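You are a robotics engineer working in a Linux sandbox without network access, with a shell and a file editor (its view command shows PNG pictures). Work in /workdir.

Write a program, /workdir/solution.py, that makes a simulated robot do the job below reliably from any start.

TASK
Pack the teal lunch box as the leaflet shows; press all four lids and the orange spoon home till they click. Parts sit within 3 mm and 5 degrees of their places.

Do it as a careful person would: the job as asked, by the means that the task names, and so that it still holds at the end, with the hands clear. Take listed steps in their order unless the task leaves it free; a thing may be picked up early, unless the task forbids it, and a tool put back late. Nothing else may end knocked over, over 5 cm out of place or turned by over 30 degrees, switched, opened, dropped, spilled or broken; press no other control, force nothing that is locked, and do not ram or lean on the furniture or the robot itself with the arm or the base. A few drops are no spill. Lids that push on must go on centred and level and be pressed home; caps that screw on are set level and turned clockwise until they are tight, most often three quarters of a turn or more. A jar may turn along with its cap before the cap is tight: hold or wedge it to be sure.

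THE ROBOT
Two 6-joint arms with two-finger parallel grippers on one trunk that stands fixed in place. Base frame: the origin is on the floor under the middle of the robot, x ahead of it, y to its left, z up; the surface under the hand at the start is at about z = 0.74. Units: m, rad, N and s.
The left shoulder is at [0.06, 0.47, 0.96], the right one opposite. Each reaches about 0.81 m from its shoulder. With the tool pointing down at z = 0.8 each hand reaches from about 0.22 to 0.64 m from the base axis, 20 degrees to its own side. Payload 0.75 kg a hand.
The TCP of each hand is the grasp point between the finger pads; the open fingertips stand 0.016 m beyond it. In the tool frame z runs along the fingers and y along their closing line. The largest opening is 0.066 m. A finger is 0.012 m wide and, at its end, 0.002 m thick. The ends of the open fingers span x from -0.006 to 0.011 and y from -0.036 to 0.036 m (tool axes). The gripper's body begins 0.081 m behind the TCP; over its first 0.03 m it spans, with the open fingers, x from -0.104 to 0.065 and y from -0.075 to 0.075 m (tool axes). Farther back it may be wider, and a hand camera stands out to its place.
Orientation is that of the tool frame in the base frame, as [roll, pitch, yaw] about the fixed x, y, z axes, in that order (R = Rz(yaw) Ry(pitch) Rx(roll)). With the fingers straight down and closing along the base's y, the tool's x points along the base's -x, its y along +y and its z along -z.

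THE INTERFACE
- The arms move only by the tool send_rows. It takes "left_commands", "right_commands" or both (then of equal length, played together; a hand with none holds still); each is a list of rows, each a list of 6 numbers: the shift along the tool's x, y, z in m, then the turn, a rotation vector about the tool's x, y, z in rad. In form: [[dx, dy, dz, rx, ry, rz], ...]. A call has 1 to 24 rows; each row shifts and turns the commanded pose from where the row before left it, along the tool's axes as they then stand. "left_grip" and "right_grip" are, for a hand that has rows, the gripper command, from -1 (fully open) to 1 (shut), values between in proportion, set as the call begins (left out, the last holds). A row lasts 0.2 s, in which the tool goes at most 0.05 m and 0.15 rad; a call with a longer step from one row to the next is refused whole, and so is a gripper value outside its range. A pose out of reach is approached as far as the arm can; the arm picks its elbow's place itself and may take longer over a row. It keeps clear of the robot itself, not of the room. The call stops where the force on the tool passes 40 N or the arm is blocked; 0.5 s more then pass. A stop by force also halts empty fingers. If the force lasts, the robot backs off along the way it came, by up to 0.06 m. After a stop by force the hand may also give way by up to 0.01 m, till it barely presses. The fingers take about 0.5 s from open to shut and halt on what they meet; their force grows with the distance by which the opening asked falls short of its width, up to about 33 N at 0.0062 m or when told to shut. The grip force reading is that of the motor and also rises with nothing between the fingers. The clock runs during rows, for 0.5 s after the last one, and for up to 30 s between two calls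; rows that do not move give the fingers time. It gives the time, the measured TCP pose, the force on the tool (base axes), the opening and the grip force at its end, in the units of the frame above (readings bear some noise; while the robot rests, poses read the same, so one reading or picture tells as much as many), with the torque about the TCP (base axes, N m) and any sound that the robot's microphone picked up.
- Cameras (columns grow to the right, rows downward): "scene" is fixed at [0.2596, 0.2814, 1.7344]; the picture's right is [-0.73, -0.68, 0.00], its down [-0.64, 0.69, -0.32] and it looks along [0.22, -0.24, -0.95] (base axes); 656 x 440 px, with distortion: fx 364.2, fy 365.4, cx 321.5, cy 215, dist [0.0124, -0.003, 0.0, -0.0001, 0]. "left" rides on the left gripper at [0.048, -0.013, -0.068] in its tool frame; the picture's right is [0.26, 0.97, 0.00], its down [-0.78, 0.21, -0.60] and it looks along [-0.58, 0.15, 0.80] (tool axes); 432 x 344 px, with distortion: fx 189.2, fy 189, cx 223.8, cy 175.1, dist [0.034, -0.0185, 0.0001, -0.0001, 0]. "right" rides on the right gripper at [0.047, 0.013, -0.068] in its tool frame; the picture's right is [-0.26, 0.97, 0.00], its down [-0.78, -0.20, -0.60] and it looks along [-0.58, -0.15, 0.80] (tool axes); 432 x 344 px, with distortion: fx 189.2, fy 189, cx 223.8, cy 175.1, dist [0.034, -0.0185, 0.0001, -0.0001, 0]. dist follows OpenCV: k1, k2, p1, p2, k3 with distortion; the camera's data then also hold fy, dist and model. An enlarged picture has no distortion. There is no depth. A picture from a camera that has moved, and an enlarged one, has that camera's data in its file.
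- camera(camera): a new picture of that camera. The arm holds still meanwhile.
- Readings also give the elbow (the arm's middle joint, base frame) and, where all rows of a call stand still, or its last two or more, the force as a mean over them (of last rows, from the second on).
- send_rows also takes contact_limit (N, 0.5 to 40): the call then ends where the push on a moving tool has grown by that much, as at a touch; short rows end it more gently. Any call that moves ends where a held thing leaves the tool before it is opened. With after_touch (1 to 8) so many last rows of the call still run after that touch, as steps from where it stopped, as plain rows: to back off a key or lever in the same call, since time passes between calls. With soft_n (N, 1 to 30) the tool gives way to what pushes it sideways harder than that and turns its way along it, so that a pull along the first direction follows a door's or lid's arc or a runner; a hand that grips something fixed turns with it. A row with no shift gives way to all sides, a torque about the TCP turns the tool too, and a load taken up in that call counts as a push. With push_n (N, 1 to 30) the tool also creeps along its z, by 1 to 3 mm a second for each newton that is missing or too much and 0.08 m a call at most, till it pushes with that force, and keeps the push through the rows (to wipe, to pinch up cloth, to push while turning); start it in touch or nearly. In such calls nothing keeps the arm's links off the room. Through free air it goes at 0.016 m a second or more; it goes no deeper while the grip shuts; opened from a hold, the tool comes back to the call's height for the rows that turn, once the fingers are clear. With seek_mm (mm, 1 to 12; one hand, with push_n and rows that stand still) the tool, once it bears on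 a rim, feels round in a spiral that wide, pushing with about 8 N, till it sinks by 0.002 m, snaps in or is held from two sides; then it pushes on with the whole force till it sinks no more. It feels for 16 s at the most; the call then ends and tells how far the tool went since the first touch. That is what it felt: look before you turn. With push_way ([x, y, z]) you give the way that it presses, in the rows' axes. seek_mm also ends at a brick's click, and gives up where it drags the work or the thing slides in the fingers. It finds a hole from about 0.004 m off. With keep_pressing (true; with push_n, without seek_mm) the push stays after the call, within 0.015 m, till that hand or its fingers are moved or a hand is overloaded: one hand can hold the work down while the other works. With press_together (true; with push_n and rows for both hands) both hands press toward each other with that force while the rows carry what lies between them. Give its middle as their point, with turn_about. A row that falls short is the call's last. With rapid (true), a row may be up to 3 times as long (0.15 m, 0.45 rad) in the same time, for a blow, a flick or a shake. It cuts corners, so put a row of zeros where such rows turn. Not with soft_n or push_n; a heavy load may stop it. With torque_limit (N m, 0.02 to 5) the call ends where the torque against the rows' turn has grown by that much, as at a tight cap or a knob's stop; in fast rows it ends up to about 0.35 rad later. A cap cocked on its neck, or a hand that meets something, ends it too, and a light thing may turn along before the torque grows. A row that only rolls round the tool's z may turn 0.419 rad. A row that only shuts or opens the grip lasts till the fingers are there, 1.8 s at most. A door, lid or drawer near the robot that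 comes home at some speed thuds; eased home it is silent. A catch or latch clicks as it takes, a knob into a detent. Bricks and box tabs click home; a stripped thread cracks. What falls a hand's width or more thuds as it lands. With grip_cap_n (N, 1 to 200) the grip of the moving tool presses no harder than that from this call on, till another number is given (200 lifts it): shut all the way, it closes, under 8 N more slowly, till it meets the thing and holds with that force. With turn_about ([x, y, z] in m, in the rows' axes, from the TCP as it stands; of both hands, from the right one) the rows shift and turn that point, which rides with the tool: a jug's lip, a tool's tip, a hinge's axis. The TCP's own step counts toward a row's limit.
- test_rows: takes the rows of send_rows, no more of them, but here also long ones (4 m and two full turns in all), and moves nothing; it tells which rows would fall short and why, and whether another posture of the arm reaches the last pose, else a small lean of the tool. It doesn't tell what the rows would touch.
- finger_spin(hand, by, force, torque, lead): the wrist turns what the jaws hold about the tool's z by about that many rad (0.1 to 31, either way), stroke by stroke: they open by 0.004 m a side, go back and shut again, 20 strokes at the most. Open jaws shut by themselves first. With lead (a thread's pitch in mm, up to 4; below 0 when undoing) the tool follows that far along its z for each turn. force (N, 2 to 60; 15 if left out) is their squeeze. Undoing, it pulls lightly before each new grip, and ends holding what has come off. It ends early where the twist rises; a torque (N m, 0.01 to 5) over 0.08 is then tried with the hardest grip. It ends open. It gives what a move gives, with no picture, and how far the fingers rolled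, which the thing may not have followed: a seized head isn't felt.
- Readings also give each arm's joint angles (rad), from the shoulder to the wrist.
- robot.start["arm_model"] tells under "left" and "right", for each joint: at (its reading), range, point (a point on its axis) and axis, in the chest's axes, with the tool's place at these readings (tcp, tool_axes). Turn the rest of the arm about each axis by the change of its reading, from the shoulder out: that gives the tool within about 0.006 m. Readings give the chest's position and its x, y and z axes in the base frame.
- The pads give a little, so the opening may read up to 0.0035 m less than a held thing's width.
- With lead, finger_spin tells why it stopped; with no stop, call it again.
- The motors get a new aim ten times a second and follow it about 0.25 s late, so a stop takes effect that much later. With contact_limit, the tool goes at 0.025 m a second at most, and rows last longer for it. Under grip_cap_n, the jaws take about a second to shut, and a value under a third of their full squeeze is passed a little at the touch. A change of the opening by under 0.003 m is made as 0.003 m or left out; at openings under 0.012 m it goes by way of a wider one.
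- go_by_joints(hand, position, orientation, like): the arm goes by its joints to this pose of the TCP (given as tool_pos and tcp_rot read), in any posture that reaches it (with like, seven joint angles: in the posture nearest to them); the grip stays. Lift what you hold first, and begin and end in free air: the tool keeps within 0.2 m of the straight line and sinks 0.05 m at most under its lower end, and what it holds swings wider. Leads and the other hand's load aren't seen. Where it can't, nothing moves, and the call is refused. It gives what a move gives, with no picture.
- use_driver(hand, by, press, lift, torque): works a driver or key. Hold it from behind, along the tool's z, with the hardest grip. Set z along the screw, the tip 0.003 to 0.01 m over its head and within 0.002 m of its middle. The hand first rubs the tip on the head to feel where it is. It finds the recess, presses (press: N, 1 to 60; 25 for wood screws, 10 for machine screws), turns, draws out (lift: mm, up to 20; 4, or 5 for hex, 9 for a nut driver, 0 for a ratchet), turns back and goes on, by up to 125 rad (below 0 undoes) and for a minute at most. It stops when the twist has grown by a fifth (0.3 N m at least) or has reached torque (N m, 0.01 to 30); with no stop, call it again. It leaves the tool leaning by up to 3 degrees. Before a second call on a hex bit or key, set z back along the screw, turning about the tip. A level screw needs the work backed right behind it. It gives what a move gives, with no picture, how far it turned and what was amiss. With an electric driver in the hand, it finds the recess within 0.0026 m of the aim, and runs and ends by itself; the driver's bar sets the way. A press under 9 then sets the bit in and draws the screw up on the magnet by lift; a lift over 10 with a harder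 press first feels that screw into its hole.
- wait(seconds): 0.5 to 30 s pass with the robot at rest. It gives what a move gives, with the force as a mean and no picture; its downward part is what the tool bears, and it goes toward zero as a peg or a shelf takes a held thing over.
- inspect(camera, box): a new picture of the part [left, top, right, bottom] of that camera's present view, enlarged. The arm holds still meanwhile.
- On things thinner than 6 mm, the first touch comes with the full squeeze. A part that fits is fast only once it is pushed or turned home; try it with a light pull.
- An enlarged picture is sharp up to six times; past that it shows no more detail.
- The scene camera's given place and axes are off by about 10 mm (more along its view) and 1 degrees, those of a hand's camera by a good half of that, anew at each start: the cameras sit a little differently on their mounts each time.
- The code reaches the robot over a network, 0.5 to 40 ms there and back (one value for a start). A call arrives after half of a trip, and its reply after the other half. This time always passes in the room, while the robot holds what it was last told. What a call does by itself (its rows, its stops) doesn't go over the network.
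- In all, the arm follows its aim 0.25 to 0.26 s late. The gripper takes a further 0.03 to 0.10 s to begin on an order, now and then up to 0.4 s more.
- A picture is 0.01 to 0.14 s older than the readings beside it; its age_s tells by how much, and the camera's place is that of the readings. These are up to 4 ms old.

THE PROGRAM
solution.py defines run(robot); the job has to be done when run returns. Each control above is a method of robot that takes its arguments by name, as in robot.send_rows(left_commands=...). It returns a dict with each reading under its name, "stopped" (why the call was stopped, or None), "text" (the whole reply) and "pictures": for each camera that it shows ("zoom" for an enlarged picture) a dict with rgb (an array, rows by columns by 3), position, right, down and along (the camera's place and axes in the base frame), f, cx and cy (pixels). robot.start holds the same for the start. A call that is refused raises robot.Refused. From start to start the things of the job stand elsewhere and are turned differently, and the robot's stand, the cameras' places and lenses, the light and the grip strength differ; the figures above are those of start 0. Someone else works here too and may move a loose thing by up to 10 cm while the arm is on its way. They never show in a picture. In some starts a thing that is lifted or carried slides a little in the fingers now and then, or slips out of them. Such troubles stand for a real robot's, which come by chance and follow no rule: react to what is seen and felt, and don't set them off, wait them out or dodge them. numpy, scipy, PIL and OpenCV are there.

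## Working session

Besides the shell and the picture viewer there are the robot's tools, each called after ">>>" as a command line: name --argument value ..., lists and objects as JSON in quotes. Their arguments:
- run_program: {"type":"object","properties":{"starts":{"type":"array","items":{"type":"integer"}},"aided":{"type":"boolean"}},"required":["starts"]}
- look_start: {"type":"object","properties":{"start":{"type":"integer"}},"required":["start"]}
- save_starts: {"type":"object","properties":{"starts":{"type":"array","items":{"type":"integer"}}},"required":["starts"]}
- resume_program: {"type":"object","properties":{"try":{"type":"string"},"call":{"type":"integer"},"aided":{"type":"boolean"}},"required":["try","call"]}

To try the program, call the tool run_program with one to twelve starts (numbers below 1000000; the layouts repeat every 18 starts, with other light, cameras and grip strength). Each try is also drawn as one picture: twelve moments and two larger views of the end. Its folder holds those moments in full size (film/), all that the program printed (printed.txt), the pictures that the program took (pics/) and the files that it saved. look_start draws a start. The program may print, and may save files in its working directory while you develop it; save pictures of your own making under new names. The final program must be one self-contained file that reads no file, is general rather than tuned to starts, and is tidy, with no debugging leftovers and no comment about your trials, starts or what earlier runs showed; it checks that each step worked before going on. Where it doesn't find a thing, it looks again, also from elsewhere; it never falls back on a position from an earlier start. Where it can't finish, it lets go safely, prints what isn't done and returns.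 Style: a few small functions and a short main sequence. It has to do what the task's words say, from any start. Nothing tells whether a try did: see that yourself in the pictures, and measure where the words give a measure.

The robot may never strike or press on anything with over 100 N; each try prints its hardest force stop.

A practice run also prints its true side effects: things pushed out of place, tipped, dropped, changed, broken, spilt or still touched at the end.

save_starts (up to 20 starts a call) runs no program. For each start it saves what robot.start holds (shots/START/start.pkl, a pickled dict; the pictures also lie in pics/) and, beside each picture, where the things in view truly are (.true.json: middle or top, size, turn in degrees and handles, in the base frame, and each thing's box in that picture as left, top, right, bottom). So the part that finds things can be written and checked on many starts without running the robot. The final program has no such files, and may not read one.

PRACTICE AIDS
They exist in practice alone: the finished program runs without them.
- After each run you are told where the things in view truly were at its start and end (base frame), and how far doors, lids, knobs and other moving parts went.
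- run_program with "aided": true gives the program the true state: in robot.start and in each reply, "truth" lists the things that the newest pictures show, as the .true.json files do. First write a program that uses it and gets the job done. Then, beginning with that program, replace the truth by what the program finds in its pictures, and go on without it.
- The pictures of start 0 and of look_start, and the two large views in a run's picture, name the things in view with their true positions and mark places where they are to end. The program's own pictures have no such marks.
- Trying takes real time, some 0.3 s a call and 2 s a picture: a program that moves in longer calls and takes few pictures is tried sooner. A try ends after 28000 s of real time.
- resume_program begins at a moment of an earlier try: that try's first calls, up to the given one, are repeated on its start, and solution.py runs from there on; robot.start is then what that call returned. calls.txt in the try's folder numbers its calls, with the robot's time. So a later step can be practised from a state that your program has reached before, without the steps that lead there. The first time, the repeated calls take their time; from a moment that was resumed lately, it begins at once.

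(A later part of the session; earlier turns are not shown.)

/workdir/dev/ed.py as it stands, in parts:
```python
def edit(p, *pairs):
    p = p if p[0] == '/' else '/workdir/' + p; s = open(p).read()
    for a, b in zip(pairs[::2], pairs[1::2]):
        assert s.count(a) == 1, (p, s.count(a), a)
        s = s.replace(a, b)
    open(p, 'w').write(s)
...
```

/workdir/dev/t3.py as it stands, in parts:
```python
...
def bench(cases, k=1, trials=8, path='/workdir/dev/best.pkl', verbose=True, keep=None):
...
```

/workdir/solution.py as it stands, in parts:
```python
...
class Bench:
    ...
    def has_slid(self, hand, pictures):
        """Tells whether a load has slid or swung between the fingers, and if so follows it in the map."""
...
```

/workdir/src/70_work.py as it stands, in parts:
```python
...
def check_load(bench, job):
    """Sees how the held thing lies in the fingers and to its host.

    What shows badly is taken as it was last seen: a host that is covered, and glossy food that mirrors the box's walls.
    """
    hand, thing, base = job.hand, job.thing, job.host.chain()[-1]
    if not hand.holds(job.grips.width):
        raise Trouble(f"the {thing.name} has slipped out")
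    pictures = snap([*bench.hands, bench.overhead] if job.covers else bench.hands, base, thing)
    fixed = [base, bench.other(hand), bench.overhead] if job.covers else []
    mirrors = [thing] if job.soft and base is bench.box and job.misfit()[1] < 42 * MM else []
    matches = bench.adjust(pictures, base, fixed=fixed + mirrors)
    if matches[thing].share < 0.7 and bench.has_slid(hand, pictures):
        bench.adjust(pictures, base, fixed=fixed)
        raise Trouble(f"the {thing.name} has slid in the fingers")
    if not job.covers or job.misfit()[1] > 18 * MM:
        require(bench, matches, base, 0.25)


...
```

```bash
cd /workdir; cp -r src src_037; ./p <<'EOF'
from ed import *
edit('src/70_work.py', "    if matches[thing].share < 0.7 and bench.has_slid(hand, pictures):", "    if matches[thing].share < (0.48 if mirrors else 0.7) and bench.has_slid(hand, pictures):")
EOF
grep -n "has_slid" src/*.py; ./mk dev/none.py; python -m pyflakes solution.py 2>/dev/null | head; python -c "import ast;ast.parse(open('solution.py').read())"; cat src/20_shapes.py | head -120
```

```text
src/50_bench.py:183:    def has_slid(self, hand, pictures):
src/70_work.py:221:    if matches[thing].share < (0.48 if mirrors else 0.7) and bench.has_slid(hand, pictures):


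# ---------------------------------------------------------------- shapes, in mm from the middle of a thing's foot

class Piece:
    """A convex solid. If it has a colour, its outline is looked for, from the height floor up.

    Within its halo, the edges of other things can't be told from its own.
    """

    def __init__(self, points, colour=None, solid=True, floor=-np.inf, halo=0):
        self.points, self.colour, self.floor, self.halo = np.vstack(points) * MM, colour, floor * MM, halo * MM
        self.middle = (self.points.min(0) + self.points.max(0)) / 2
        self.radius = norm(self.points - self.middle, axis=1).max()
        self.planes = np.unique(ConvexHull(self.points).equations.round(7), axis=0) if solid else None

    def edges(self, spacing):
        """Points along the solid's edges, and across its faces."""
        pairs = {tuple(sorted(pair)) for face in ConvexHull(self.points).simplices for pair in combinations(face, 2)}
        return np.vstack([np.linspace(a, b, int(norm(b - a) / spacing) + 2) for a, b in self.points[list(pairs)]])

    def cut(self, depths):
        """Its part in front of a plane, given how far its points lie before that."""
        front, back = depths > 0, depths <= 0
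        share = (depths[front, None] / (depths[front, None] - depths[back]))[..., None]
        crossings = self.points[front, None] * (1 - share) + self.points[back] * share
        return np.vstack([self.points[front], crossings.reshape(-1, 3)])

    def corners(self, pixels):
        return cv2.convexHull(pixels.astype(np.float32), returnPoints=False)[:, 0]

    def hides(self, eye, points, foreign):
        rays = points - eye
        hidden = norm(np.cross(rays, self.middle - eye), axis=1) < (self.radius + self.halo) * norm(rays, axis=1)
        normals = self.planes[:, :3]
        slope = rays[hidden] @ normals.T + 1e-12
        crossing = -(normals @ eye + self.planes[:, 3] + 0.3 * MM - self.halo * foreign[hidden, None]) / slope
        hidden[hidden] = np.where(slope < 0, crossing, 0).max(1) < np.where(slope > 0, crossing, 1).min(1).clip(max=1)
        return hidden


class Line(Piece):
    """A closed edge, with its colour on the left as seen from above."""

    def __init__(self, points, colour):
        super().__init__(points, colour, solid=False)

    def cut(self, depths):
        ahead, deeper = np.roll(self.points, -1, 0), np.roll(depths, -1)
        crossings = self.points + (ahead - self.points) * (depths / (depths - deeper + 1e-12))[:, None]
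        return np.stack([self.points, crossings], 1)[np.c_[depths > 0, depths * deeper < 0]]

    def corners(self, pixels):
        return np.arange(len(pixels))[::-1]


class Face(Line):
    """The rim of a face, which shows only from the front."""

    def corners(self, pixels):
        return super().corners(pixels)[:None if cv2.contourArea(pixels.astype(np.float32), oriented=True) < 0 else 1]


class Space(Piece):
    """Room to be kept out of, which hides nothing."""

    def hides(self, eye, points, foreign):
        return np.zeros(len(points), bool)


class Body(Frame):
    """A thing. It looks the same after a turn by period degrees; if ends is 2, only details tell one end from the other.

    A thin one may lean, or hang high, in what holds it.
    """

    def __init__(self, name, pieces, period=360, ends=1, thin=False):
        super().__init__(np.eye(4))
        self.askew = spread(0, 0, 1.5, 2.5, 2.5, 0) * thin
        self.clarity = 0  # how well it showed when it was last looked for
        self.name, self.pieces, self.period, self.ends, self.found = name, pieces, period * DEG, ends, False
        self.symmetries = np.array([at(yaw=yaw) for yaw in range(0, 360, period)])
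        self.points = np.vstack([piece.points for piece in pieces])
        self.radius = norm(self.points[:, :2], axis=1).max()
        self.middle = np.array([0, 0, self.points[:, 2].max() / 2])

    def resembles(self, other):
        """Whether both are round and of one colour."""
        return max(self.period, other.period) < 90 * DEG and self.pieces[0].colour == other.pieces[0].colour


def circle(radius, z, x=0, y=0):
    angles = np.arange(48) * np.pi / 24
    return np.c_[x + radius * np.cos(angles), y + radius * np.sin(angles), np.full(48, z)]


def rounded(length, width, radius, z):
    angles = (np.arange(4)[:, None] + np.linspace(0, 1, 4)).ravel() * np.pi / 2
    centres = np.repeat([(1, 1), (-1, 1), (-1, -1), (1, -1)], 4, axis=0) * (length / 2 - radius, width / 2 - radius)
    return np.c_[centres + radius * np.c_[np.cos(angles), np.sin(angles)], np.full(16, z)]


def slab(length, width, radius, *levels):
    """A rounded block; each level is a height and how far the sides stand in there."""
    return [rounded(length - 2 * inset, width - 2 * inset, max(radius - inset, 0.1), z) for z, inset in levels]


def lathe(*levels):
    return [circle(radius, z) for z, radius in levels]


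def block(xs, ys, zs):
    return list(product(xs, ys, zs))


def box_shape():
    pieces = [Piece(slab(228, 158, 5.6, (1, 0), (57.8, 0.2)), "teal", solid=False, floor=15),
              Line(rounded(227.6, 157.6, 5.4, 57.8), "bright"), Line(rounded(222.4, 152.4, 2.8, 57.8)[::-1], "bright"),
              Line(rounded(222.4, 152.4, 2.8, 57.8)[::-1], "lit"), Line(rounded(227.6, 157.6, 5.4, 0.5), "any"),
              Piece(block((-111, 111), (-76, 76), (0, 4)))]
```

>>> run_program --starts '[124,125,126,127,128,129,130,131,132,133,134,135]' --aided true

```text
start 124: the program ran to its end; ended at 1434 s after 861 calls; force stops 0; side effects: none; picture: runs/038_start124/film.png
truly, at the start (base frame, m): teal lunch box middle [0.475, 0.145, 0.769], turned -90.0 degrees; long divider middle [0.522, -0.129, 0.767], turned -91.0 degrees; short divider middle [0.58, -0.07, 0.767], turned -91.0 degrees; short divider middle [0.577, -0.19, 0.767], turned -91.0 degrees; green guacamole pot middle [0.594, 0.324, 0.764], turned 1.0 degrees; red salsa pot middle [0.591, 0.476, 0.764], turned 1.0 degrees; yellow queso pot middle [0.592, 0.4, 0.764], turned 1.0 degrees; foil burrito middle [0.422, 0.442, 0.762], turned -89.0 degrees; foil burrito middle [0.347, 0.44, 0.762], turned -89.0 degrees; blue ice pack middle [0.339, 0.327, 0.766], turned 1.0 degrees; mandarin middle [0.426, 0.329, 0.762], turned 1.0 degrees; green pot lid middle [0.508, 0.398, 0.749], turned 1.0 degrees; red pot lid middle [0.51, 0.322, 0.749], turned 1.0 degrees; yellow pot lid middle [0.507, 0.474, 0.749], turned 1.0 degrees; lunch box lid middle [0.359, -0.125, 0.757], turned -91.0 degrees; orange spoon middle [0.478, -0.128, 0.749], turned -91.0 degrees
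truly, at the end (base frame, m): teal lunch box middle [0.35, 0.131, 0.769], turned -88.0 degrees; green guacamole pot middle [0.393, 0.202, 0.764], turned 40.0 degrees; red salsa pot middle [0.394, 0.132, 0.764], turned -11.0 degrees; yellow queso pot middle [0.397, 0.061, 0.764], turned -21.0 degrees; foil burrito middle [0.337, 0.183, 0.762], turned -88.0 degrees; foil burrito middle [0.293, 0.181, 0.762], turned -87.0 degrees; blue ice pack middle [0.32, 0.108, 0.766], turned 2.0 degrees; mandarin middle [0.319, 0.053, 0.762], turned -23.0 degrees; green pot lid middle [0.393, 0.202, 0.782], turned -18.0 degrees; red pot lid middle [0.394, 0.132, 0.782], turned -88.0 degrees; yellow pot lid middle [0.397, 0.061, 0.782], turned -71.0 degrees; lunch box lid middle [0.35, 0.131, 0.806], turned -88.0 degrees; orange spoon middle [0.301, 0.108, 0.807], turned -87.0 degrees; grey drying tray middle [0.444, -0.127, 0.749], turned -92.0 degrees; bamboo tray middle [0.462, 0.397, 0.745], turned -89.0 degrees

start 125: the program ran to its end; ended at 1434 s after 869 calls; force stops 0; side effects: none; picture: runs/038_start125/film.png
truly, at the start (base frame, m): teal lunch box middle [0.48, 0.041, 0.769], turned 14.0 degrees; long divider middle [0.501, -0.239, 0.767], turned -91.0 degrees; short divider middle [0.559, -0.18, 0.767], turned -91.0 degrees; short divider middle [0.556, -0.3, 0.767], turned -91.0 degrees; green guacamole pot middle [0.577, 0.218, 0.764], turned -1.0 degrees; red salsa pot middle [0.578, 0.37, 0.764], turned -1.0 degrees; yellow queso pot middle [0.578, 0.294, 0.764], turned -1.0 degrees; foil burrito middle [0.419, 0.35, 0.762], turned -100.0 degrees; foil burrito middle [0.329, 0.39, 0.762], turned -179.0 degrees; blue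 ice pack middle [0.322, 0.228, 0.766], turned -1.0 degrees; mandarin middle [0.409, 0.227, 0.762], turned -1.0 degrees; green pot lid middle [0.494, 0.294, 0.749], turned -1.0 degrees; red pot lid middle [0.493, 0.218, 0.749], turned -1.0 degrees; yellow pot lid middle [0.494, 0.37, 0.749], turned -1.0 degrees; lunch box lid middle [0.338, -0.235, 0.757], turned -91.0 degrees; orange spoon middle [0.457, -0.238, 0.749], turned -91.0 degrees
truly, at the end (base frame, m): teal lunch box middle [0.359, 0.016, 0.769], turned 1.0 degrees; green guacamole pot middle [0.288, 0.058, 0.764], turned -86.0 degrees; red salsa pot middle [0.358, 0.06, 0.764], turned -70.0 degrees; yellow queso pot middle [0.427, 0.063, 0.764], turned -53.0 degrees; foil burrito middle [0.306, 0.004, 0.762], turned 1.0 degrees; foil burrito middle [0.307, -0.04, 0.762], turned 1.0 degrees; blue ice pack middle [0.381, -0.018, 0.766], turned -89.0 degrees; mandarin middle [0.433, -0.014, 0.762], turned 60.0 degrees; green pot lid middle [0.288, 0.058, 0.782], turned 20.0 degrees; red pot lid middle [0.358, 0.06, 0.782], turned 2.0 degrees; yellow pot lid middle [0.427, 0.063, 0.782], turned -15.0 degrees; lunch box lid middle [0.359, 0.016, 0.806], turned 1.0 degrees; orange spoon middle [0.38, -0.033, 0.807], turned 1.0 degrees; grey drying tray middle [0.423, -0.237, 0.749], turned -91.0 degrees; bamboo tray middle [0.448, 0.295, 0.745], turned -91.0 degrees

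start 126: the program ran to its end; ended at 1148 s after 751 calls; force stops 0; side effects: none; picture: runs/038_start126/film.png
truly, at the start (base frame, m): teal lunch box middle [0.475, -0.005, 0.769], turned -90.0 degrees; long divider middle [0.525, -0.283, 0.767], turned -85.0 degrees; short divider middle [0.577, -0.218, 0.767], turned -85.0 degrees; short divider middle [0.586, -0.338, 0.767], turned -85.0 degrees; green guacamole pot middle [0.59, 0.177, 0.764], turned 2.0 degrees; red salsa pot middle [0.558, 0.326, 0.764], turned 115.0 degrees; yellow queso pot middle [0.587, 0.253, 0.764], turned 2.0 degrees; foil burrito middle [0.415, 0.291, 0.762], turned -88.0 degrees; foil burrito middle [0.34, 0.288, 0.762], turned -88.0 degrees; blue ice pack middle [0.319, 0.178, 0.766], turned 125.0 degrees; mandarin middle [0.421, 0.178, 0.762], turned 2.0 degrees; green pot lid middle [0.503, 0.25, 0.749], turned 2.0 degrees; red pot lid middle [0.506, 0.174, 0.749], turned 2.0 degrees; yellow pot lid middle [0.478, 0.329, 0.749], turned -84.0 degrees; lunch box lid middle [0.362, -0.295, 0.757], turned -85.0 degrees; orange spoon middle [0.481, -0.286, 0.749], turned -85.0 degrees
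truly, at the end (base frame, m): teal lunch box middle [0.359, 0.007, 0.769], turned -93.0 degrees; long divider middle [0.37, 0.007, 0.767], turned -93.0 degrees; green guacamole pot middle [0.407, 0.074, 0.764], turned 50.0 degrees; red salsa pot middle [0.404, 0.004, 0.764], turned 114.0 degrees; yellow queso pot middle [0.4, -0.065, 0.764], turned -13.0 degrees; foil burrito middle [0.351, 0.059, 0.762], turned -93.0 degrees; foil burrito middle [0.307, 0.061, 0.762], turned -93.0 degrees; blue ice pack middle [0.326, -0.013, 0.766], turned 177.0 degrees; mandarin middle [0.323, -0.067, 0.762], turned -19.0 degrees; green pot lid middle [0.407, 0.074, 0.782], turned 2.0 degrees; red pot lid middle [0.404, 0.004, 0.782], turned 12.0 degrees; yellow pot lid middle [0.4, -0.065, 0.782], turned -26.0 degrees; lunch box lid middle [0.359, 0.007, 0.806], turned -93.0 degrees; orange spoon middle [0.308, -0.011, 0.807], turned -93.0 degrees; bamboo tray middle [0.457, 0.248, 0.745], turned -88.0 degrees; grey drying tray middle [0.447, -0.289, 0.749], turned -85.0 degrees

start 127: the program ran to its end; ended at 523 s after 357 calls; force stops 0; side effects: none; picture: runs/038_start127/film.png
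truly, at the start (base frame, m): teal lunch box middle [0.48, -0.001, 0.769], turned -92.0 degrees; long divider middle [0.503, -0.289, 0.767], turned -87.0 degrees; short divider middle [0.556, -0.225, 0.767], turned -87.0 degrees; short divider middle [0.564, -0.345, 0.767], turned -87.0 degrees; green guacamole pot middle [0.577, 0.184, 0.764], turned 0.0 degrees; red salsa pot middle [0.564, 0.325, 0.764], turned 89.0 degrees; yellow queso pot middle [0.577, 0.26, 0.764], turned 0.0 degrees; foil burrito middle [0.407, 0.304, 0.762], turned -90.0 degrees; foil burrito middle [0.332, 0.303, 0.762], turned -90.0 degrees; blue ice pack middle [0.322, 0.19, 0.766], turned 0.0 degrees; mandarin middle [0.409, 0.191, 0.762], turned 0.0 degrees; green pot lid middle [0.493, 0.259, 0.749], turned 0.0 degrees; red pot lid middle [0.493, 0.183, 0.749], turned 0.0 degrees; yellow pot lid middle [0.492, 0.335, 0.749], turned 0.0 degrees; lunch box lid middle [0.34, -0.298, 0.757], turned -87.0 degrees; orange spoon middle [0.459, -0.292, 0.749], turned -87.0 degrees
truly, at the end (base frame, m): teal lunch box middle [0.48, 0.0, 0.769], turned -92.0 degrees; long divider middle [0.491, -0.001, 0.767], turned -92.0 degrees; short divider middle [0.446, -0.037, 0.767], turned 178.0 degrees; short divider middle [0.448, -0.006, 0.767], turned 177.0 degrees; green guacamole pot middle [0.528, 0.067, 0.764], turned 26.0 degrees; red salsa pot middle [0.526, -0.003, 0.764], turned 134.0 degrees; yellow queso pot middle [0.577, 0.26, 0.764], turned 0.0 degrees; foil burrito middle [0.406, 0.304, 0.762], turned -90.0 degrees; foil burrito middle [0.331, 0.303, 0.762], turned -90.0 degrees; blue ice pack middle [0.322, 0.19, 0.766], turned 0.0 degrees; mandarin middle [0.409, 0.191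, 0.762], turned 0.0 degrees; green pot lid middle [0.493, 0.259, 0.749], turned 0.0 degrees; red pot lid middle [0.493, 0.183, 0.749], turned 0.0 degrees; yellow pot lid middle [0.492, 0.335, 0.749], turned 0.0 degrees; lunch box lid middle [0.34, -0.298, 0.757], turned -87.0 degrees; orange spoon middle [0.459, -0.292, 0.749], turned -87.0 degrees

start 128: the program ran to its end; ended at 1202 s after 744 calls; force stops 0; side effects: none; picture: runs/038_start128/film.png
truly, at the start (base frame, m): teal lunch box middle [0.473, 0.042, 0.769], turned -84.0 degrees; long divider middle [0.509, -0.248, 0.767], turned -93.0 degrees; short divider middle [0.569, -0.191, 0.767], turned -93.0 degrees; short divider middle [0.563, -0.311, 0.767], turned -93.0 degrees; green guacamole pot middle [0.57, 0.234, 0.764], turned 0.0 degrees; red salsa pot middle [0.57, 0.386, 0.764], turned 0.0 degrees; yellow queso pot middle [0.57, 0.31, 0.764], turned 0.0 degrees; foil burrito middle [0.4, 0.355, 0.762], turned -90.0 degrees; foil burrito middle [0.325, 0.355, 0.762], turned -90.0 degrees; blue ice pack middle [0.315, 0.242, 0.766], turned 0.0 degrees; mandarin middle [0.402, 0.242, 0.762], turned 0.0 degrees; green pot lid middle [0.486, 0.31, 0.749], turned 0.0 degrees; red pot lid middle [0.486, 0.234, 0.749], turned 0.0 degrees; yellow pot lid middle [0.486, 0.386, 0.749], turned 0.0 degrees; lunch box lid middle [0.346, -0.24, 0.757], turned -93.0 degrees; orange spoon middle [0.472, -0.203, 0.749], turned -98.0 degrees
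truly, at the end (base frame, m): teal lunch box middle [0.328, 0.022, 0.769], turned -87.0 degrees; green guacamole pot middle [0.37, 0.094, 0.764], turned 31.0 degrees; red salsa pot middle [0.374, 0.024, 0.764], turned 3.0 degrees; yellow queso pot middle [0.376, -0.045, 0.764], turned 31.0 degrees; foil burrito middle [0.315, 0.074, 0.762], turned -86.0 degrees; foil burrito middle [0.271, 0.073, 0.762], turned -87.0 degrees; blue ice pack middle [0.297, -0.002, 0.766], turned 3.0 degrees; mandarin middle [0.299, -0.055, 0.762], turned -56.0 degrees; green pot lid middle [0.37, 0.094, 0.782], turned -16.0 degrees; red pot lid middle [0.374, 0.024, 0.782], turned 15.0 degrees; yellow pot lid middle [0.376, -0.045, 0.782], turned -83.0 degrees; lunch box lid middle [0.328, 0.022, 0.806], turned -87.0 degrees; orange spoon middle [0.279, 0.0, 0.807], turned -87.0 degrees; grey drying tray middle [0.432, -0.244, 0.749], turned -93.0 degrees; bamboo tray middle [0.44, 0.31, 0.745], turned -90.0 degrees

start 129: the program ran to its end; ended at 1532 s after 916 calls; force stops 0; side effects: none; picture: runs/038_start129/film.png
truly, at the start (base frame, m): teal lunch box middle [0.532, 0.136, 0.769], turned -93.0 degrees; long divider middle [0.571, -0.142, 0.767], turned -87.0 degrees; short divider middle [0.625, -0.079, 0.767], turned -87.0 degrees; short divider middle [0.63, -0.199, 0.767], turned -87.0 degrees; green guacamole pot middle [0.624, 0.324, 0.764], turned -1.0 degrees; red salsa pot middle [0.626, 0.476, 0.764], turned -1.0 degrees; yellow queso pot middle [0.625, 0.4, 0.764], turned -1.0 degrees; foil burrito middle [0.455, 0.447, 0.762], turned -91.0 degrees; foil burrito middle [0.38, 0.448, 0.762], turned -91.0 degrees; blue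 ice pack middle [0.36, 0.32, 0.766], turned -150.0 degrees; mandarin middle [0.456, 0.334, 0.762], turned -1.0 degrees; green pot lid middle [0.541, 0.401, 0.749], turned -1.0 degrees; red pot lid middle [0.54, 0.325, 0.749], turned -1.0 degrees; yellow pot lid middle [0.542, 0.477, 0.749], turned -1.0 degrees; lunch box lid middle [0.408, -0.15, 0.757], turned -87.0 degrees; orange spoon middle [0.527, -0.144, 0.749], turned -87.0 degrees
truly, at the end (base frame, m): teal lunch box middle [0.384, 0.111, 0.769], turned -85.0 degrees; short divider middle [0.356, 0.071, 0.767], turned -175.0 degrees; green guacamole pot middle [0.422, 0.184, 0.764], turned 32.0 degrees; red salsa pot middle [0.429, 0.117, 0.764], turned -8.0 degrees; yellow queso pot middle [0.436, 0.046, 0.764], turned -6.0 degrees; foil burrito middle [0.37, 0.162, 0.762], turned -85.0 degrees; foil burrito middle [0.326, 0.159, 0.762], turned -85.0 degrees; blue ice pack middle [0.354, 0.086, 0.766], turned -174.0 degrees; mandarin middle [0.359, 0.034, 0.762], turned -113.0 degrees; green pot lid middle [0.422, 0.184, 0.782], turned -10.0 degrees; red pot lid middle [0.429, 0.117, 0.782], turned 37.0 degrees; yellow pot lid middle [0.436, 0.046, 0.782], turned 25.0 degrees; lunch box lid middle [0.384, 0.111, 0.806], turned -85.0 degrees; orange spoon middle [0.336, 0.087, 0.807], turned -85.0 degrees; grey drying tray middle [0.48, -0.151, 0.749], turned -88.0 degrees; bamboo tray middle [0.495, 0.401, 0.745], turned -91.0 degrees

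start 130: the program ran to its end; ended at 1362 s after 833 calls; force stops 0; side effects: none; picture: runs/038_start130/film.png
truly, at the start (base frame, m): teal lunch box middle [0.501, 0.148, 0.769], turned -34.0 degrees; long divider middle [0.498, -0.137, 0.767], turned -89.0 degrees; short divider middle [0.553, -0.076, 0.767], turned -89.0 degrees; short divider middle [0.556, -0.196, 0.767], turned -89.0 degrees; green guacamole pot middle [0.587, 0.34, 0.764], turned -4.0 degrees; red salsa pot middle [0.588, 0.488, 0.764], turned 21.0 degrees; yellow queso pot middle [0.57, 0.41, 0.764], turned 0.0 degrees; foil burrito middle [0.4, 0.455, 0.762], turned -90.0 degrees; foil burrito middle [0.325, 0.455, 0.762], turned -90.0 degrees; blue ice pack middle [0.315, 0.342, 0.766], turned 0.0 degrees; mandarin middle [0.402, 0.342, 0.762], turned 0.0 degrees; green pot lid middle [0.486, 0.41, 0.749], turned 0.0 degrees; red pot lid middle [0.486, 0.334, 0.749], turned 0.0 degrees; yellow pot lid middle [0.486, 0.486, 0.749], turned 0.0 degrees; lunch box lid middle [0.335, -0.141, 0.757], turned -89.0 degrees; orange spoon middle [0.454, -0.139, 0.749], turned -89.0 degrees
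truly, at the end (base frame, m): teal lunch box middle [0.342, 0.123, 0.769], turned -78.0 degrees; green guacamole pot middle [0.371, 0.2, 0.764], turned -44.0 degrees; red salsa pot middle [0.385, 0.131, 0.764], turned 20.0 degrees; yellow queso pot middle [0.401, 0.063, 0.764], turned -1.0 degrees; foil burrito middle [0.319, 0.173, 0.762], turned -78.0 degrees; foil burrito middle [0.276, 0.164, 0.762], turned -78.0 degrees; blue ice pack middle [0.315, 0.095, 0.766], turned 11.0 degrees; mandarin middle [0.324, 0.044, 0.762], turned -30.0 degrees; green pot lid middle [0.371, 0.2, 0.782], turned -13.0 degrees; red pot lid middle [0.385, 0.131, 0.782], turned -79.0 degrees; yellow pot lid middle [0.4, 0.063, 0.783], turned 32.0 degrees; lunch box lid middle [0.342, 0.123, 0.806], turned -78.0 degrees; orange spoon middle [0.297, 0.093, 0.807], turned -78.0 degrees; grey drying tray middle [0.42, -0.139, 0.749], turned -89.0 degrees; bamboo tray middle [0.441, 0.41, 0.745], turned -90.0 degrees

start 131: the program ran to its end; ended at 1189 s after 748 calls; force stops 0; side effects: none; picture: runs/038_start131/film.png
truly, at the start (base frame, m): teal lunch box middle [0.522, 0.01, 0.769], turned -91.0 degrees; long divider middle [0.56, -0.289, 0.767], turned -86.0 degrees; short divider middle [0.613, -0.225, 0.767], turned -86.0 degrees; short divider middle [0.62, -0.345, 0.767], turned -86.0 degrees; green guacamole pot middle [0.62, 0.184, 0.764], turned 0.0 degrees; red salsa pot middle [0.62, 0.336, 0.764], turned 0.0 degrees; yellow queso pot middle [0.62, 0.26, 0.764], turned 0.0 degrees; foil burrito middle [0.45, 0.305, 0.762], turned -90.0 degrees; foil burrito middle [0.388, 0.301, 0.762], turned -74.0 degrees; blue ice pack middle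 [0.384, 0.194, 0.766], turned 118.0 degrees; mandarin middle [0.452, 0.192, 0.762], turned 0.0 degrees; green pot lid middle [0.536, 0.26, 0.749], turned 0.0 degrees; red pot lid middle [0.536, 0.184, 0.749], turned 0.0 degrees; yellow pot lid middle [0.536, 0.336, 0.749], turned 0.0 degrees; lunch box lid middle [0.397, -0.299, 0.757], turned -86.0 degrees; orange spoon middle [0.516, -0.292, 0.749], turned -86.0 degrees
truly, at the end (base frame, m): teal lunch box middle [0.364, 0.026, 0.769], turned -92.0 degrees; yellow pot lid middle [0.407, -0.046, 0.782], turned 31.0 degrees; lunch box lid middle [0.364, 0.026, 0.806], turned -91.0 degrees; orange spoon middle [0.313, 0.007, 0.807], turned -91.0 degrees; bamboo tray middle [0.49, 0.26, 0.745], turned -90.0 degrees; grey drying tray middle [0.488, -0.293, 0.749], turned -87.0 degrees

start 132: the program ran to its end; ended at 1333 s after 821 calls; force stops 0; side effects: none; picture: runs/038_start132/film.png
truly, at the start (base frame, m): teal lunch box middle [0.475, -0.005, 0.769], turned -90.0 degrees; long divider middle [0.52, -0.29, 0.767], turned -94.0 degrees; short divider middle [0.581, -0.234, 0.767], turned -94.0 degrees; short divider middle [0.573, -0.354, 0.767], turned -94.0 degrees; green guacamole pot middle [0.587, 0.172, 0.764], turned -136.0 degrees; red salsa pot middle [0.57, 0.336, 0.764], turned 0.0 degrees; yellow queso pot middle [0.57, 0.26, 0.764], turned 0.0 degrees; foil burrito middle [0.4, 0.305, 0.762], turned -90.0 degrees; foil burrito middle [0.302, 0.302, 0.762], turned -114.0 degrees; blue ice pack middle [0.315, 0.192, 0.766], turned 0.0 degrees; mandarin middle [0.402, 0.192, 0.762], turned 0.0 degrees; green pot lid middle [0.486, 0.26, 0.749],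 turned 0.0 degrees; red pot lid middle [0.486, 0.184, 0.749], turned 0.0 degrees; yellow pot lid middle [0.486, 0.336, 0.749], turned 0.0 degrees; lunch box lid middle [0.358, -0.278, 0.757], turned -94.0 degrees; orange spoon middle [0.476, -0.287, 0.749], turned -94.0 degrees
truly, at the end (base frame, m): teal lunch box middle [0.358, 0.014, 0.769], turned -97.0 degrees; long divider middle [0.368, 0.013, 0.767], turned -98.0 degrees; green guacamole pot middle [0.412, 0.077, 0.764], turned -99.0 degrees; red salsa pot middle [0.402, 0.008, 0.764], turned -5.0 degrees; yellow queso pot middle [0.392, -0.062, 0.764], turned -18.0 degrees; foil burrito middle [0.352, 0.068, 0.762], turned -97.0 degrees; foil burrito middle [0.309, 0.074, 0.762], turned -97.0 degrees; blue ice pack middle [0.323, -0.003, 0.766], turned -7.0 degrees; mandarin middle [0.316, -0.056, 0.762], turned -80.0 degrees; green pot lid middle [0.412, 0.077, 0.782], turned -2.0 degrees; red pot lid middle [0.402, 0.008, 0.782], turned 27.0 degrees; yellow pot lid middle [0.392, -0.062, 0.782], turned 42.0 degrees; lunch box lid middle [0.358, 0.014, 0.806], turned -97.0 degrees; orange spoon middle [0.306, 0.0, 0.807], turned -97.0 degrees; grey drying tray middle [0.448, -0.285, 0.749], turned -94.0 degrees; bamboo tray middle [0.44, 0.26, 0.745], turned -90.0 degrees

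start 133: the program ran to its end; ended at 1338 s after 777 calls; force stops 0; side effects: none; picture: runs/038_start133/film.png
truly, at the start (base frame, m): teal lunch box middle [0.47, -0.015, 0.769], turned 19.0 degrees; long divider middle [0.524, -0.283, 0.767], turned -87.0 degrees; short divider middle [0.578, -0.221, 0.767], turned -87.0 degrees; short divider middle [0.583, -0.341, 0.767], turned -87.0 degrees; green guacamole pot middle [0.573, 0.176, 0.764], turned 5.0 degrees; red salsa pot middle [0.561, 0.328, 0.764], turned 5.0 degrees; yellow queso pot middle [0.567, 0.252, 0.764], turned 5.0 degrees; foil burrito middle [0.394, 0.283, 0.762], turned -85.0 degrees; foil burrito middle [0.319, 0.277, 0.762], turned -85.0 degrees; blue ice pack middle [0.308, 0.171, 0.766], turned -32.0 degrees; mandarin middle [0.405, 0.171, 0.762], turned 5.0 degrees; green pot lid middle [0.484, 0.245, 0.749], turned 5.0 degrees; red pot lid middle [0.49, 0.169, 0.749], turned 5.0 degrees; yellow pot lid middle [0.478, 0.321, 0.749], turned 5.0 degrees; lunch box lid middle [0.361, -0.291, 0.757], turned -87.0 degrees; orange spoon middle [0.48, -0.286, 0.749], turned -87.0 degrees
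truly, at the end (base frame, m): teal lunch box middle [0.374, 0.03, 0.769], turned 5.0 degrees; green guacamole pot middle [0.301, 0.069, 0.764], turned -94.0 degrees; red salsa pot middle [0.371, 0.074, 0.764], turned 13.0 degrees; yellow queso pot middle [0.44, 0.08, 0.764], turned -49.0 degrees; foil burrito middle [0.322, 0.013, 0.762], turned 5.0 degrees; foil burrito middle [0.326, -0.03, 0.762], turned -175.0 degrees; blue ice pack middle [0.399, -0.002, 0.766], turned -84.0 degrees; mandarin middle [0.452, 0.004, 0.762], turned 72.0 degrees; green pot lid middle [0.301, 0.069, 0.782], turned -30.0 degrees; red pot lid middle [0.371, 0.074, 0.782], turned 41.0 degrees; yellow pot lid middle [0.44, 0.08, 0.782], turned 9.0 degrees; lunch box lid middle [0.374, 0.03, 0.806], turned 5.0 degrees; orange spoon middle [0.399, -0.018, 0.807], turned 5.0 degrees; bamboo tray middle [0.437, 0.242, 0.745], turned -86.0 degrees; grey drying tray middle [0.446, -0.287, 0.749], turned -87.0 degrees

start 134: the program ran to its end; ended at 1397 s after 857 calls; force stops 0; side effects: none; picture: runs/038_start134/film.png
truly, at the start (base frame, m): teal lunch box middle [0.531, 0.094, 0.769], turned -101.0 degrees; long divider middle [0.551, -0.193, 0.767], turned -92.0 degrees; short divider middle [0.61, -0.135, 0.767], turned -92.0 degrees; short divider middle [0.606, -0.255, 0.767], turned -92.0 degrees; green guacamole pot middle [0.629, 0.271, 0.764], turned -72.0 degrees; red salsa pot middle [0.611, 0.432, 0.764], turned 0.0 degrees; yellow queso pot middle [0.611, 0.356, 0.764], turned 0.0 degrees; foil burrito middle [0.439, 0.416, 0.762], turned 98.0 degrees; foil burrito middle [0.352, 0.363, 0.762], turned -135.0 degrees; blue ice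 pack middle [0.357, 0.287, 0.766], turned 0.0 degrees; mandarin middle [0.444, 0.288, 0.762], turned 0.0 degrees; green pot lid middle [0.527, 0.356, 0.749], turned 0.0 degrees; red pot lid middle [0.528, 0.28, 0.749], turned 0.0 degrees; yellow pot lid middle [0.527, 0.432, 0.749], turned 0.0 degrees; lunch box lid middle [0.388, -0.187, 0.757], turned -92.0 degrees; orange spoon middle [0.507, -0.191, 0.749], turned -92.0 degrees
truly, at the end (base frame, m): teal lunch box middle [0.381, 0.076, 0.769], turned -87.0 degrees; long divider middle [0.391, 0.076, 0.767], turned -87.0 degrees; green guacamole pot middle [0.423, 0.147, 0.764], turned -34.0 degrees; red salsa pot middle [0.426, 0.077, 0.764], turned -7.0 degrees; yellow queso pot middle [0.429, 0.007, 0.764], turned -11.0 degrees; foil burrito middle [0.368, 0.127, 0.762], turned 93.0 degrees; foil burrito middle [0.323, 0.126, 0.762], turned 93.0 degrees; blue ice pack middle [0.35, 0.051, 0.766], turned 2.0 degrees; mandarin middle [0.351, 0.0, 0.762], turned -111.0 degrees; green pot lid middle [0.423, 0.147, 0.782], turned -6.0 degrees; red pot lid middle [0.426, 0.077, 0.782], turned 82.0 degrees; yellow pot lid middle [0.429, 0.007, 0.782], turned -73.0 degrees; lunch box lid middle [0.381, 0.076, 0.806], turned -87.0 degrees; orange spoon middle [0.332, 0.053, 0.807], turned -87.0 degrees; grey drying tray middle [0.477, -0.19, 0.749], turned -92.0 degrees; bamboo tray middle [0.481, 0.356, 0.745], turned -90.0 degrees

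start 135: the program ran to its end; ended at 1550 s after 915 calls; force stops 0; side effects: none; picture: runs/038_start135/film.png
truly, at the start (base frame, m): teal lunch box middle [0.483, 0.003, 0.769], turned -92.0 degrees; long divider middle [0.52, -0.293, 0.767], turned -92.0 degrees; short divider middle [0.579, -0.235, 0.767], turned -92.0 degrees; short divider middle [0.575, -0.355, 0.767], turned -92.0 degrees; green guacamole pot middle [0.576, 0.175, 0.764], turned -1.0 degrees; red salsa pot middle [0.579, 0.327, 0.764], turned -1.0 degrees; yellow queso pot middle [0.578, 0.251, 0.764], turned -1.0 degrees; foil burrito middle [0.409, 0.3, 0.762], turned -91.0 degrees; foil burrito middle [0.316, 0.274, 0.762], turned -126.0 degrees; blue ice pack middle [0.322, 0.188, 0.766], turned -1.0 degrees; mandarin middle [0.409, 0.187, 0.762], turned -1.0 degrees; green pot lid middle [0.494, 0.253, 0.749], turned -1.0 degrees; red pot lid middle [0.492, 0.177, 0.749], turned -1.0 degrees; yellow pot lid middle [0.495, 0.329, 0.749], turned -1.0 degrees; lunch box lid middle [0.357, -0.288, 0.757], turned -92.0 degrees; orange spoon middle [0.476, -0.292, 0.749], turned -92.0 degrees
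truly, at the end (base frame, m): teal lunch box middle [0.339, 0.007, 0.769], turned -102.0 degrees; green guacamole pot middle [0.397, 0.066, 0.764], turned 30.0 degrees; red salsa pot middle [0.383, -0.003, 0.764], turned -9.0 degrees; yellow queso pot middle [0.369, -0.071, 0.764], turned 4.0 degrees; foil burrito middle [0.339, 0.062, 0.762], turned -101.0 degrees; foil burrito middle [0.295, 0.071, 0.762], turned -102.0 degrees; blue ice pack middle [0.302, -0.007, 0.766], turned -12.0 degrees; mandarin middle [0.292, -0.06, 0.762], turned -72.0 degrees; green pot lid middle [0.397, 0.066, 0.782], turned -12.0 degrees; red pot lid middle [0.383, -0.003, 0.782], turned 7.0 degrees; yellow pot lid middle [0.369, -0.071, 0.782], turned 32.0 degrees; lunch box lid middle [0.339, 0.007, 0.806], turned -102.0 degrees; orange spoon middle [0.285, -0.002, 0.807], turned -102.0 degrees; grey drying tray middle [0.443, -0.29, 0.749], turned -92.0 degrees; bamboo tray middle [0.448, 0.254, 0.745], turned -91.0 degrees
```

```bash
cd /workdir; ./tr 038; ./judge 038
```

```text
== 038_start124 [862 1434 2122] 862 The lunch box is packed and closed.|; 
== 038_start125 [870 1434 2200] 130 short divider|did not go down on to its seat; 198 short divider|did not go down on to its seat; 355 green pot lid|is not where it was; 541 foil burrito|lay against something, and has to be laid flat first; 620 foil burrito|lay against something, and has to be laid flat first; 870 The lunch box is packed and closed.|; 
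== 038_start126 [752 1148 1721] 671 orange spoon|is not where it was; 718 orange spoon|did not click; 752 The lunch box is packed and closed.|; 
== 038_start127 [358 522 851] 223 yellow queso pot|no grip reaches both the thing and its place; 235 yellow queso pot|no grip reaches both the thing and its place; 247 yellow queso pot|no grip reaches both the thing and its place; 259 yellow queso pot|no grip reaches both the thing and its place; 271 yellow queso pot|no grip reaches both the thing and its place; 283 yellow queso pot|no grip reaches both the thing and its place; 295 yellow queso pot|no grip reaches both the thing and its place; 307 yellow queso pot|no grip reaches both the thing and its place; 319 yellow queso pot|no grip reaches both the thing and its place; 331 yellow queso pot|no grip reaches both the thing and its place; 343 yellow queso pot|no grip reaches both the thing and its place; 355 yellow queso pot|no grip reaches both the thing and its place; 355 Giving up|could not be packed.; 358 Not done|yellow queso pot, green pot lid, red pot lid, y
== 038_start128 [745 1202 1772] 745 The lunch box is packed and closed.|; 
== 038_start129 [917 1532 2214] 62 long divider|the teal lunch box is not where it was; 527 foil burrito|the held thing left the to; 791 orange spoon|did not go down on to its seat; 821 orange spoon|did not go down on to its seat; 851 orange spoon|did not click; 917 The lunch box is packed and closed.|; 
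== 038_start130 [834 1362 1995] 252 green guacamole pot|the held thing left ; 719 lunch box lid|the held thing left the ; 834 The lunch box is packed and closed.|; 
== 038_start131 [749 1189 1831] 749 The lunch box is packed and closed.|; 
== 038_start132 [822 1333 1975] 468 foil burrito|lay against something, and has to be laid flat first; 693 lunch box lid|did not go down on to its seat; 771 orange spoon|did not go down on to its seat; 790 orange spoon|did not go down on to its seat; 822 The lunch box is packed and closed.|; 
== 038_start133 [778 1338 2071] 778 The lunch box is packed and closed.|; 
== 038_start134 [858 1397 2099] 483 foil burrito|the held thing left the to; 508 foil burrito|lay against something, and has to be laid flat first; 589 foil burrito|lay against something, and has to be laid flat first; 764 lunch box lid|did not go down on to its seat; 858 The lunch box is packed and closed.|; 
== 038_start135 [916 1550 2229] 496 foil burrito|lay against something, and has to be laid flat first; 783 orange spoon|did not go down on to its seat; 807 orange spoon|did not go down on to its seat; 835 orange spoon|did not go down on to its seat; 916 The lunch box is packed and closed.|; 
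038_start124 ok  burr(1.2,-0.9)=1.5 burr(0.8,-0.4)=0.9 pack(-0.1,1.7)=1.7 mand(1.7,-1.2)=2.1
038_start125 ok  burr(0.2,-0.8)=0.8 burr(-0.0,-0.3)=0.3 pack(-0.6,-1.9)=2.0 mand(-1.7,1.2)=2.1
038_start126 ok  burr(2.0,-0.5)=2.0 burr(1.7,0.1)=1.7 pack(-0.3,0.6)=0.7 mand(0.6,0.4)=0.7
038_start127 BAD yellow queso pot0 [-334.2   42.8] z0 yaw0 t0; green pot lid0 [-190.3  -41.1] z-33 yaw0 t0; red pot lid0 [-184.3  -38.4] z-33 yaw0 t0; yellow pot lid0 [-406.2  -44.7] z-33 yaw0 t0; foil burrito0 [-249.1  -29.3] z0 yaw2 t0; blue ice pack0 [-207.4 -132.1] z0 yaw2 t0; mandarin0 [-264.6  -45.2] z0 yaw0 t0; lunch box lid0 [ 301.7 -129.5] z-49 yaw5 t0; orange spoon0 [271.1  39.2] z-58 yaw5 t0  pot(-334.2,42.8)=337.0 lid(-190.3,-41.1)=194.7 lid(-184.3,-38.4)=188.3 lid(-406.2,-44.7)=408.7 burr(-249.1,-29.3)=250.8 [foil burrito: unseen] pack(-207.4,-132.1)=245.9 mand(-264.6,-45.2)=268.4 lid(301.7,-129.5)=328.3 spoo(271.1,39.2)=273.9
038_start128 ok  burr(-0.7,0.0)=0.7 burr(0.6,0.5)=0.8 pack(0.3,0.3)=0.4 mand(0.2,-0.5)=0.5
038_start129 ok  pot(-2.1,0.4)=2.1 lid(-2.1,0.4)=2.1 burr(0.3,0.7)=0.8 burr(1.2,1.3)=1.8 pack(0.3,0.4)=0.5 mand(-0.7,0.9)=1.1
038_start130 ok  burr(-0.6,-1.7)=1.8 burr(-0.5,-1.3)=1.4 pack(-0.2,0.3)=0.4 mand(-1.7,-1.5)=2.3
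038_start131 ok  burr(1.1,-1.6)=1.9 burr(0.5,-0.0)=0.5 pack(0.1,0.3)=0.3 mand(-1.0,-0.9)=1.4
038_start132 ok  pot(1.3,-2.0)=2.4 lid(1.3,-2.0)=2.4 burr(-0.4,-1.6)=1.7 burr(0.3,-1.7)=1.8 pack(-0.9,-0.2)=0.9 mand(-0.6,-0.7)=0.9
038_start133 ok  burr(0.2,-1.3)=1.3 burr(-0.1,-1.6)=1.6 pack(0.1,-1.6)=1.6 mand(0.2,-0.2)=0.3
038_start134 ok  burr(0.2,-1.0)=1.0 burr(1.6,0.5)=1.7 pack(1.3,0.2)=1.4 mand(-0.9,-1.4)=1.7
038_start135 ok  burr(-0.3,-2.0)=2.1 burr(-0.6,-0.6)=0.9 pack(-0.6,-0.8)=1.0 mand(0.1,0.5)=0.5
```

```bash
cd /workdir; ./lg 038_start127 16 240 -q | cut -c1-220 | tail -70
```

```text
26 choose_stand -> (array([466.9, -10.9]), -94, None) cpu 1.6
26 fetch long divider
26 choose_grip -> ('[65 0 31.9] [-24 0 180]', '[-24 0 180]') cpu 0.1
35 lower True [1.1 0 0.1 0 -0.2 -0.7]
50 lower True [0.9 -1.4 -0.6 -0.2 0 -0.5]
51 wriggle [0.9 -0.8 0.1 -0.8 0.3 -0.4]
57 lower True [-0.7 0.8 1.8 -0.5 0.6 -0.1]
66 END long divider [2.4 0 0] done true [-0.4 11 -2] yaw 0 tilt [0] map-true [-1.9 0.3 0.4]
66 choose_stand -> (array([466.3, -11.2]), -94, None) cpu 1.3
66 fetch short divider
66 choose_grip -> ('[16 0 31.9] [-24 0 180]', '[-24 0 180]') cpu 0.1
76 lower True [-0.2 -0.5 0.8 -0.2 0 -0.2]
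95 lower True [0.8 -1.4 -0.4 -0.2 -0.4 0.2]
96 wriggle [0.2 -0.3 0.7 -0.9 -0.1 0.2]
100 lower True [-0.7 -0.7 2.7 -0.3 0.6 -0.1]
109 END short divider [0.9 0 0] done true [6.1 -31.8 -2] yaw -91 tilt [0, 0] map-true [-0.8 -1.1 0.4]
109 choose_stand -> (array([465.7, -11.8]), -94, None) cpu 1.3
109 fetch short divider
109 choose_grip -> ('[0 0 31] [-12 0 0]', '[-12 0 0]') cpu 0.2
119 lower True [-0.6 0.5 0 0.4 0.5 -0.9]
135 lower True [0 -1.6 0.4 -0.3 -0.1 -0.1]
136 wriggle [0.5 0.6 0.8 -0.8 0.3 -0.2]
140 lower True [-0.5 0.2 2.4 -0.2 0.2 0.6]
149 END short divider [0.3 0 0] done true [37.2 -32.7 -2] yaw -90 tilt [0, 0] map-true [0.7 0 0.4]
149 choose_stand -> (array([465.5, -11.5]), -94, None) cpu 1.2
149 fetch green guacamole pot
149 choose_grip -> ('[0 0 26.9] [-24 0 0]', '[-24 0 0]') cpu 0.1
162 lower True [-0.7 -0.6 0.1 0.6 -0.4 -0.3]
177 lower True [0 -0.5 0.7 -0.1 0.5 -0.1]
186 END green guacamole pot [1.7 0 0] done true [-68.6 45.6 -5] yaw 118 tilt [0] map-true [0.3 -0.9 0.4]
186 choose_stand -> (array([465.1, -8.3]), -94, None) cpu 1
186 fetch red salsa pot
186 choose_grip -> ('[0 0 27.8] [-35 0 0]', '[-35 0 0]') cpu 0.1
196 lower True [0.7 0.2 -0.2 -0.4 -0.7 0.1]
214 lower True [0.6 0.1 2.7 -0.1 0.1 0.1]
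223 END red salsa pot [1.7 0 0] done true [1.4 46.1 -5] yaw -134 tilt [0] map-true [0.1 -0.3 0.4]
223 choose_stand -> (array([465, -8.2]), -94, None) cpu 1
223 fetch yellow queso pot
223 TROUBLE yellow queso pot: no grip reaches both the thing and its place
225 take_stock
231 find_again yellow queso pot
235 choose_stand -> (array([462.7, -2.5]), -94, None) cpu 0.9
235 fetch yellow queso pot
235 TROUBLE yellow queso pot: no grip reaches both the thing and its place
237 take_stock
```

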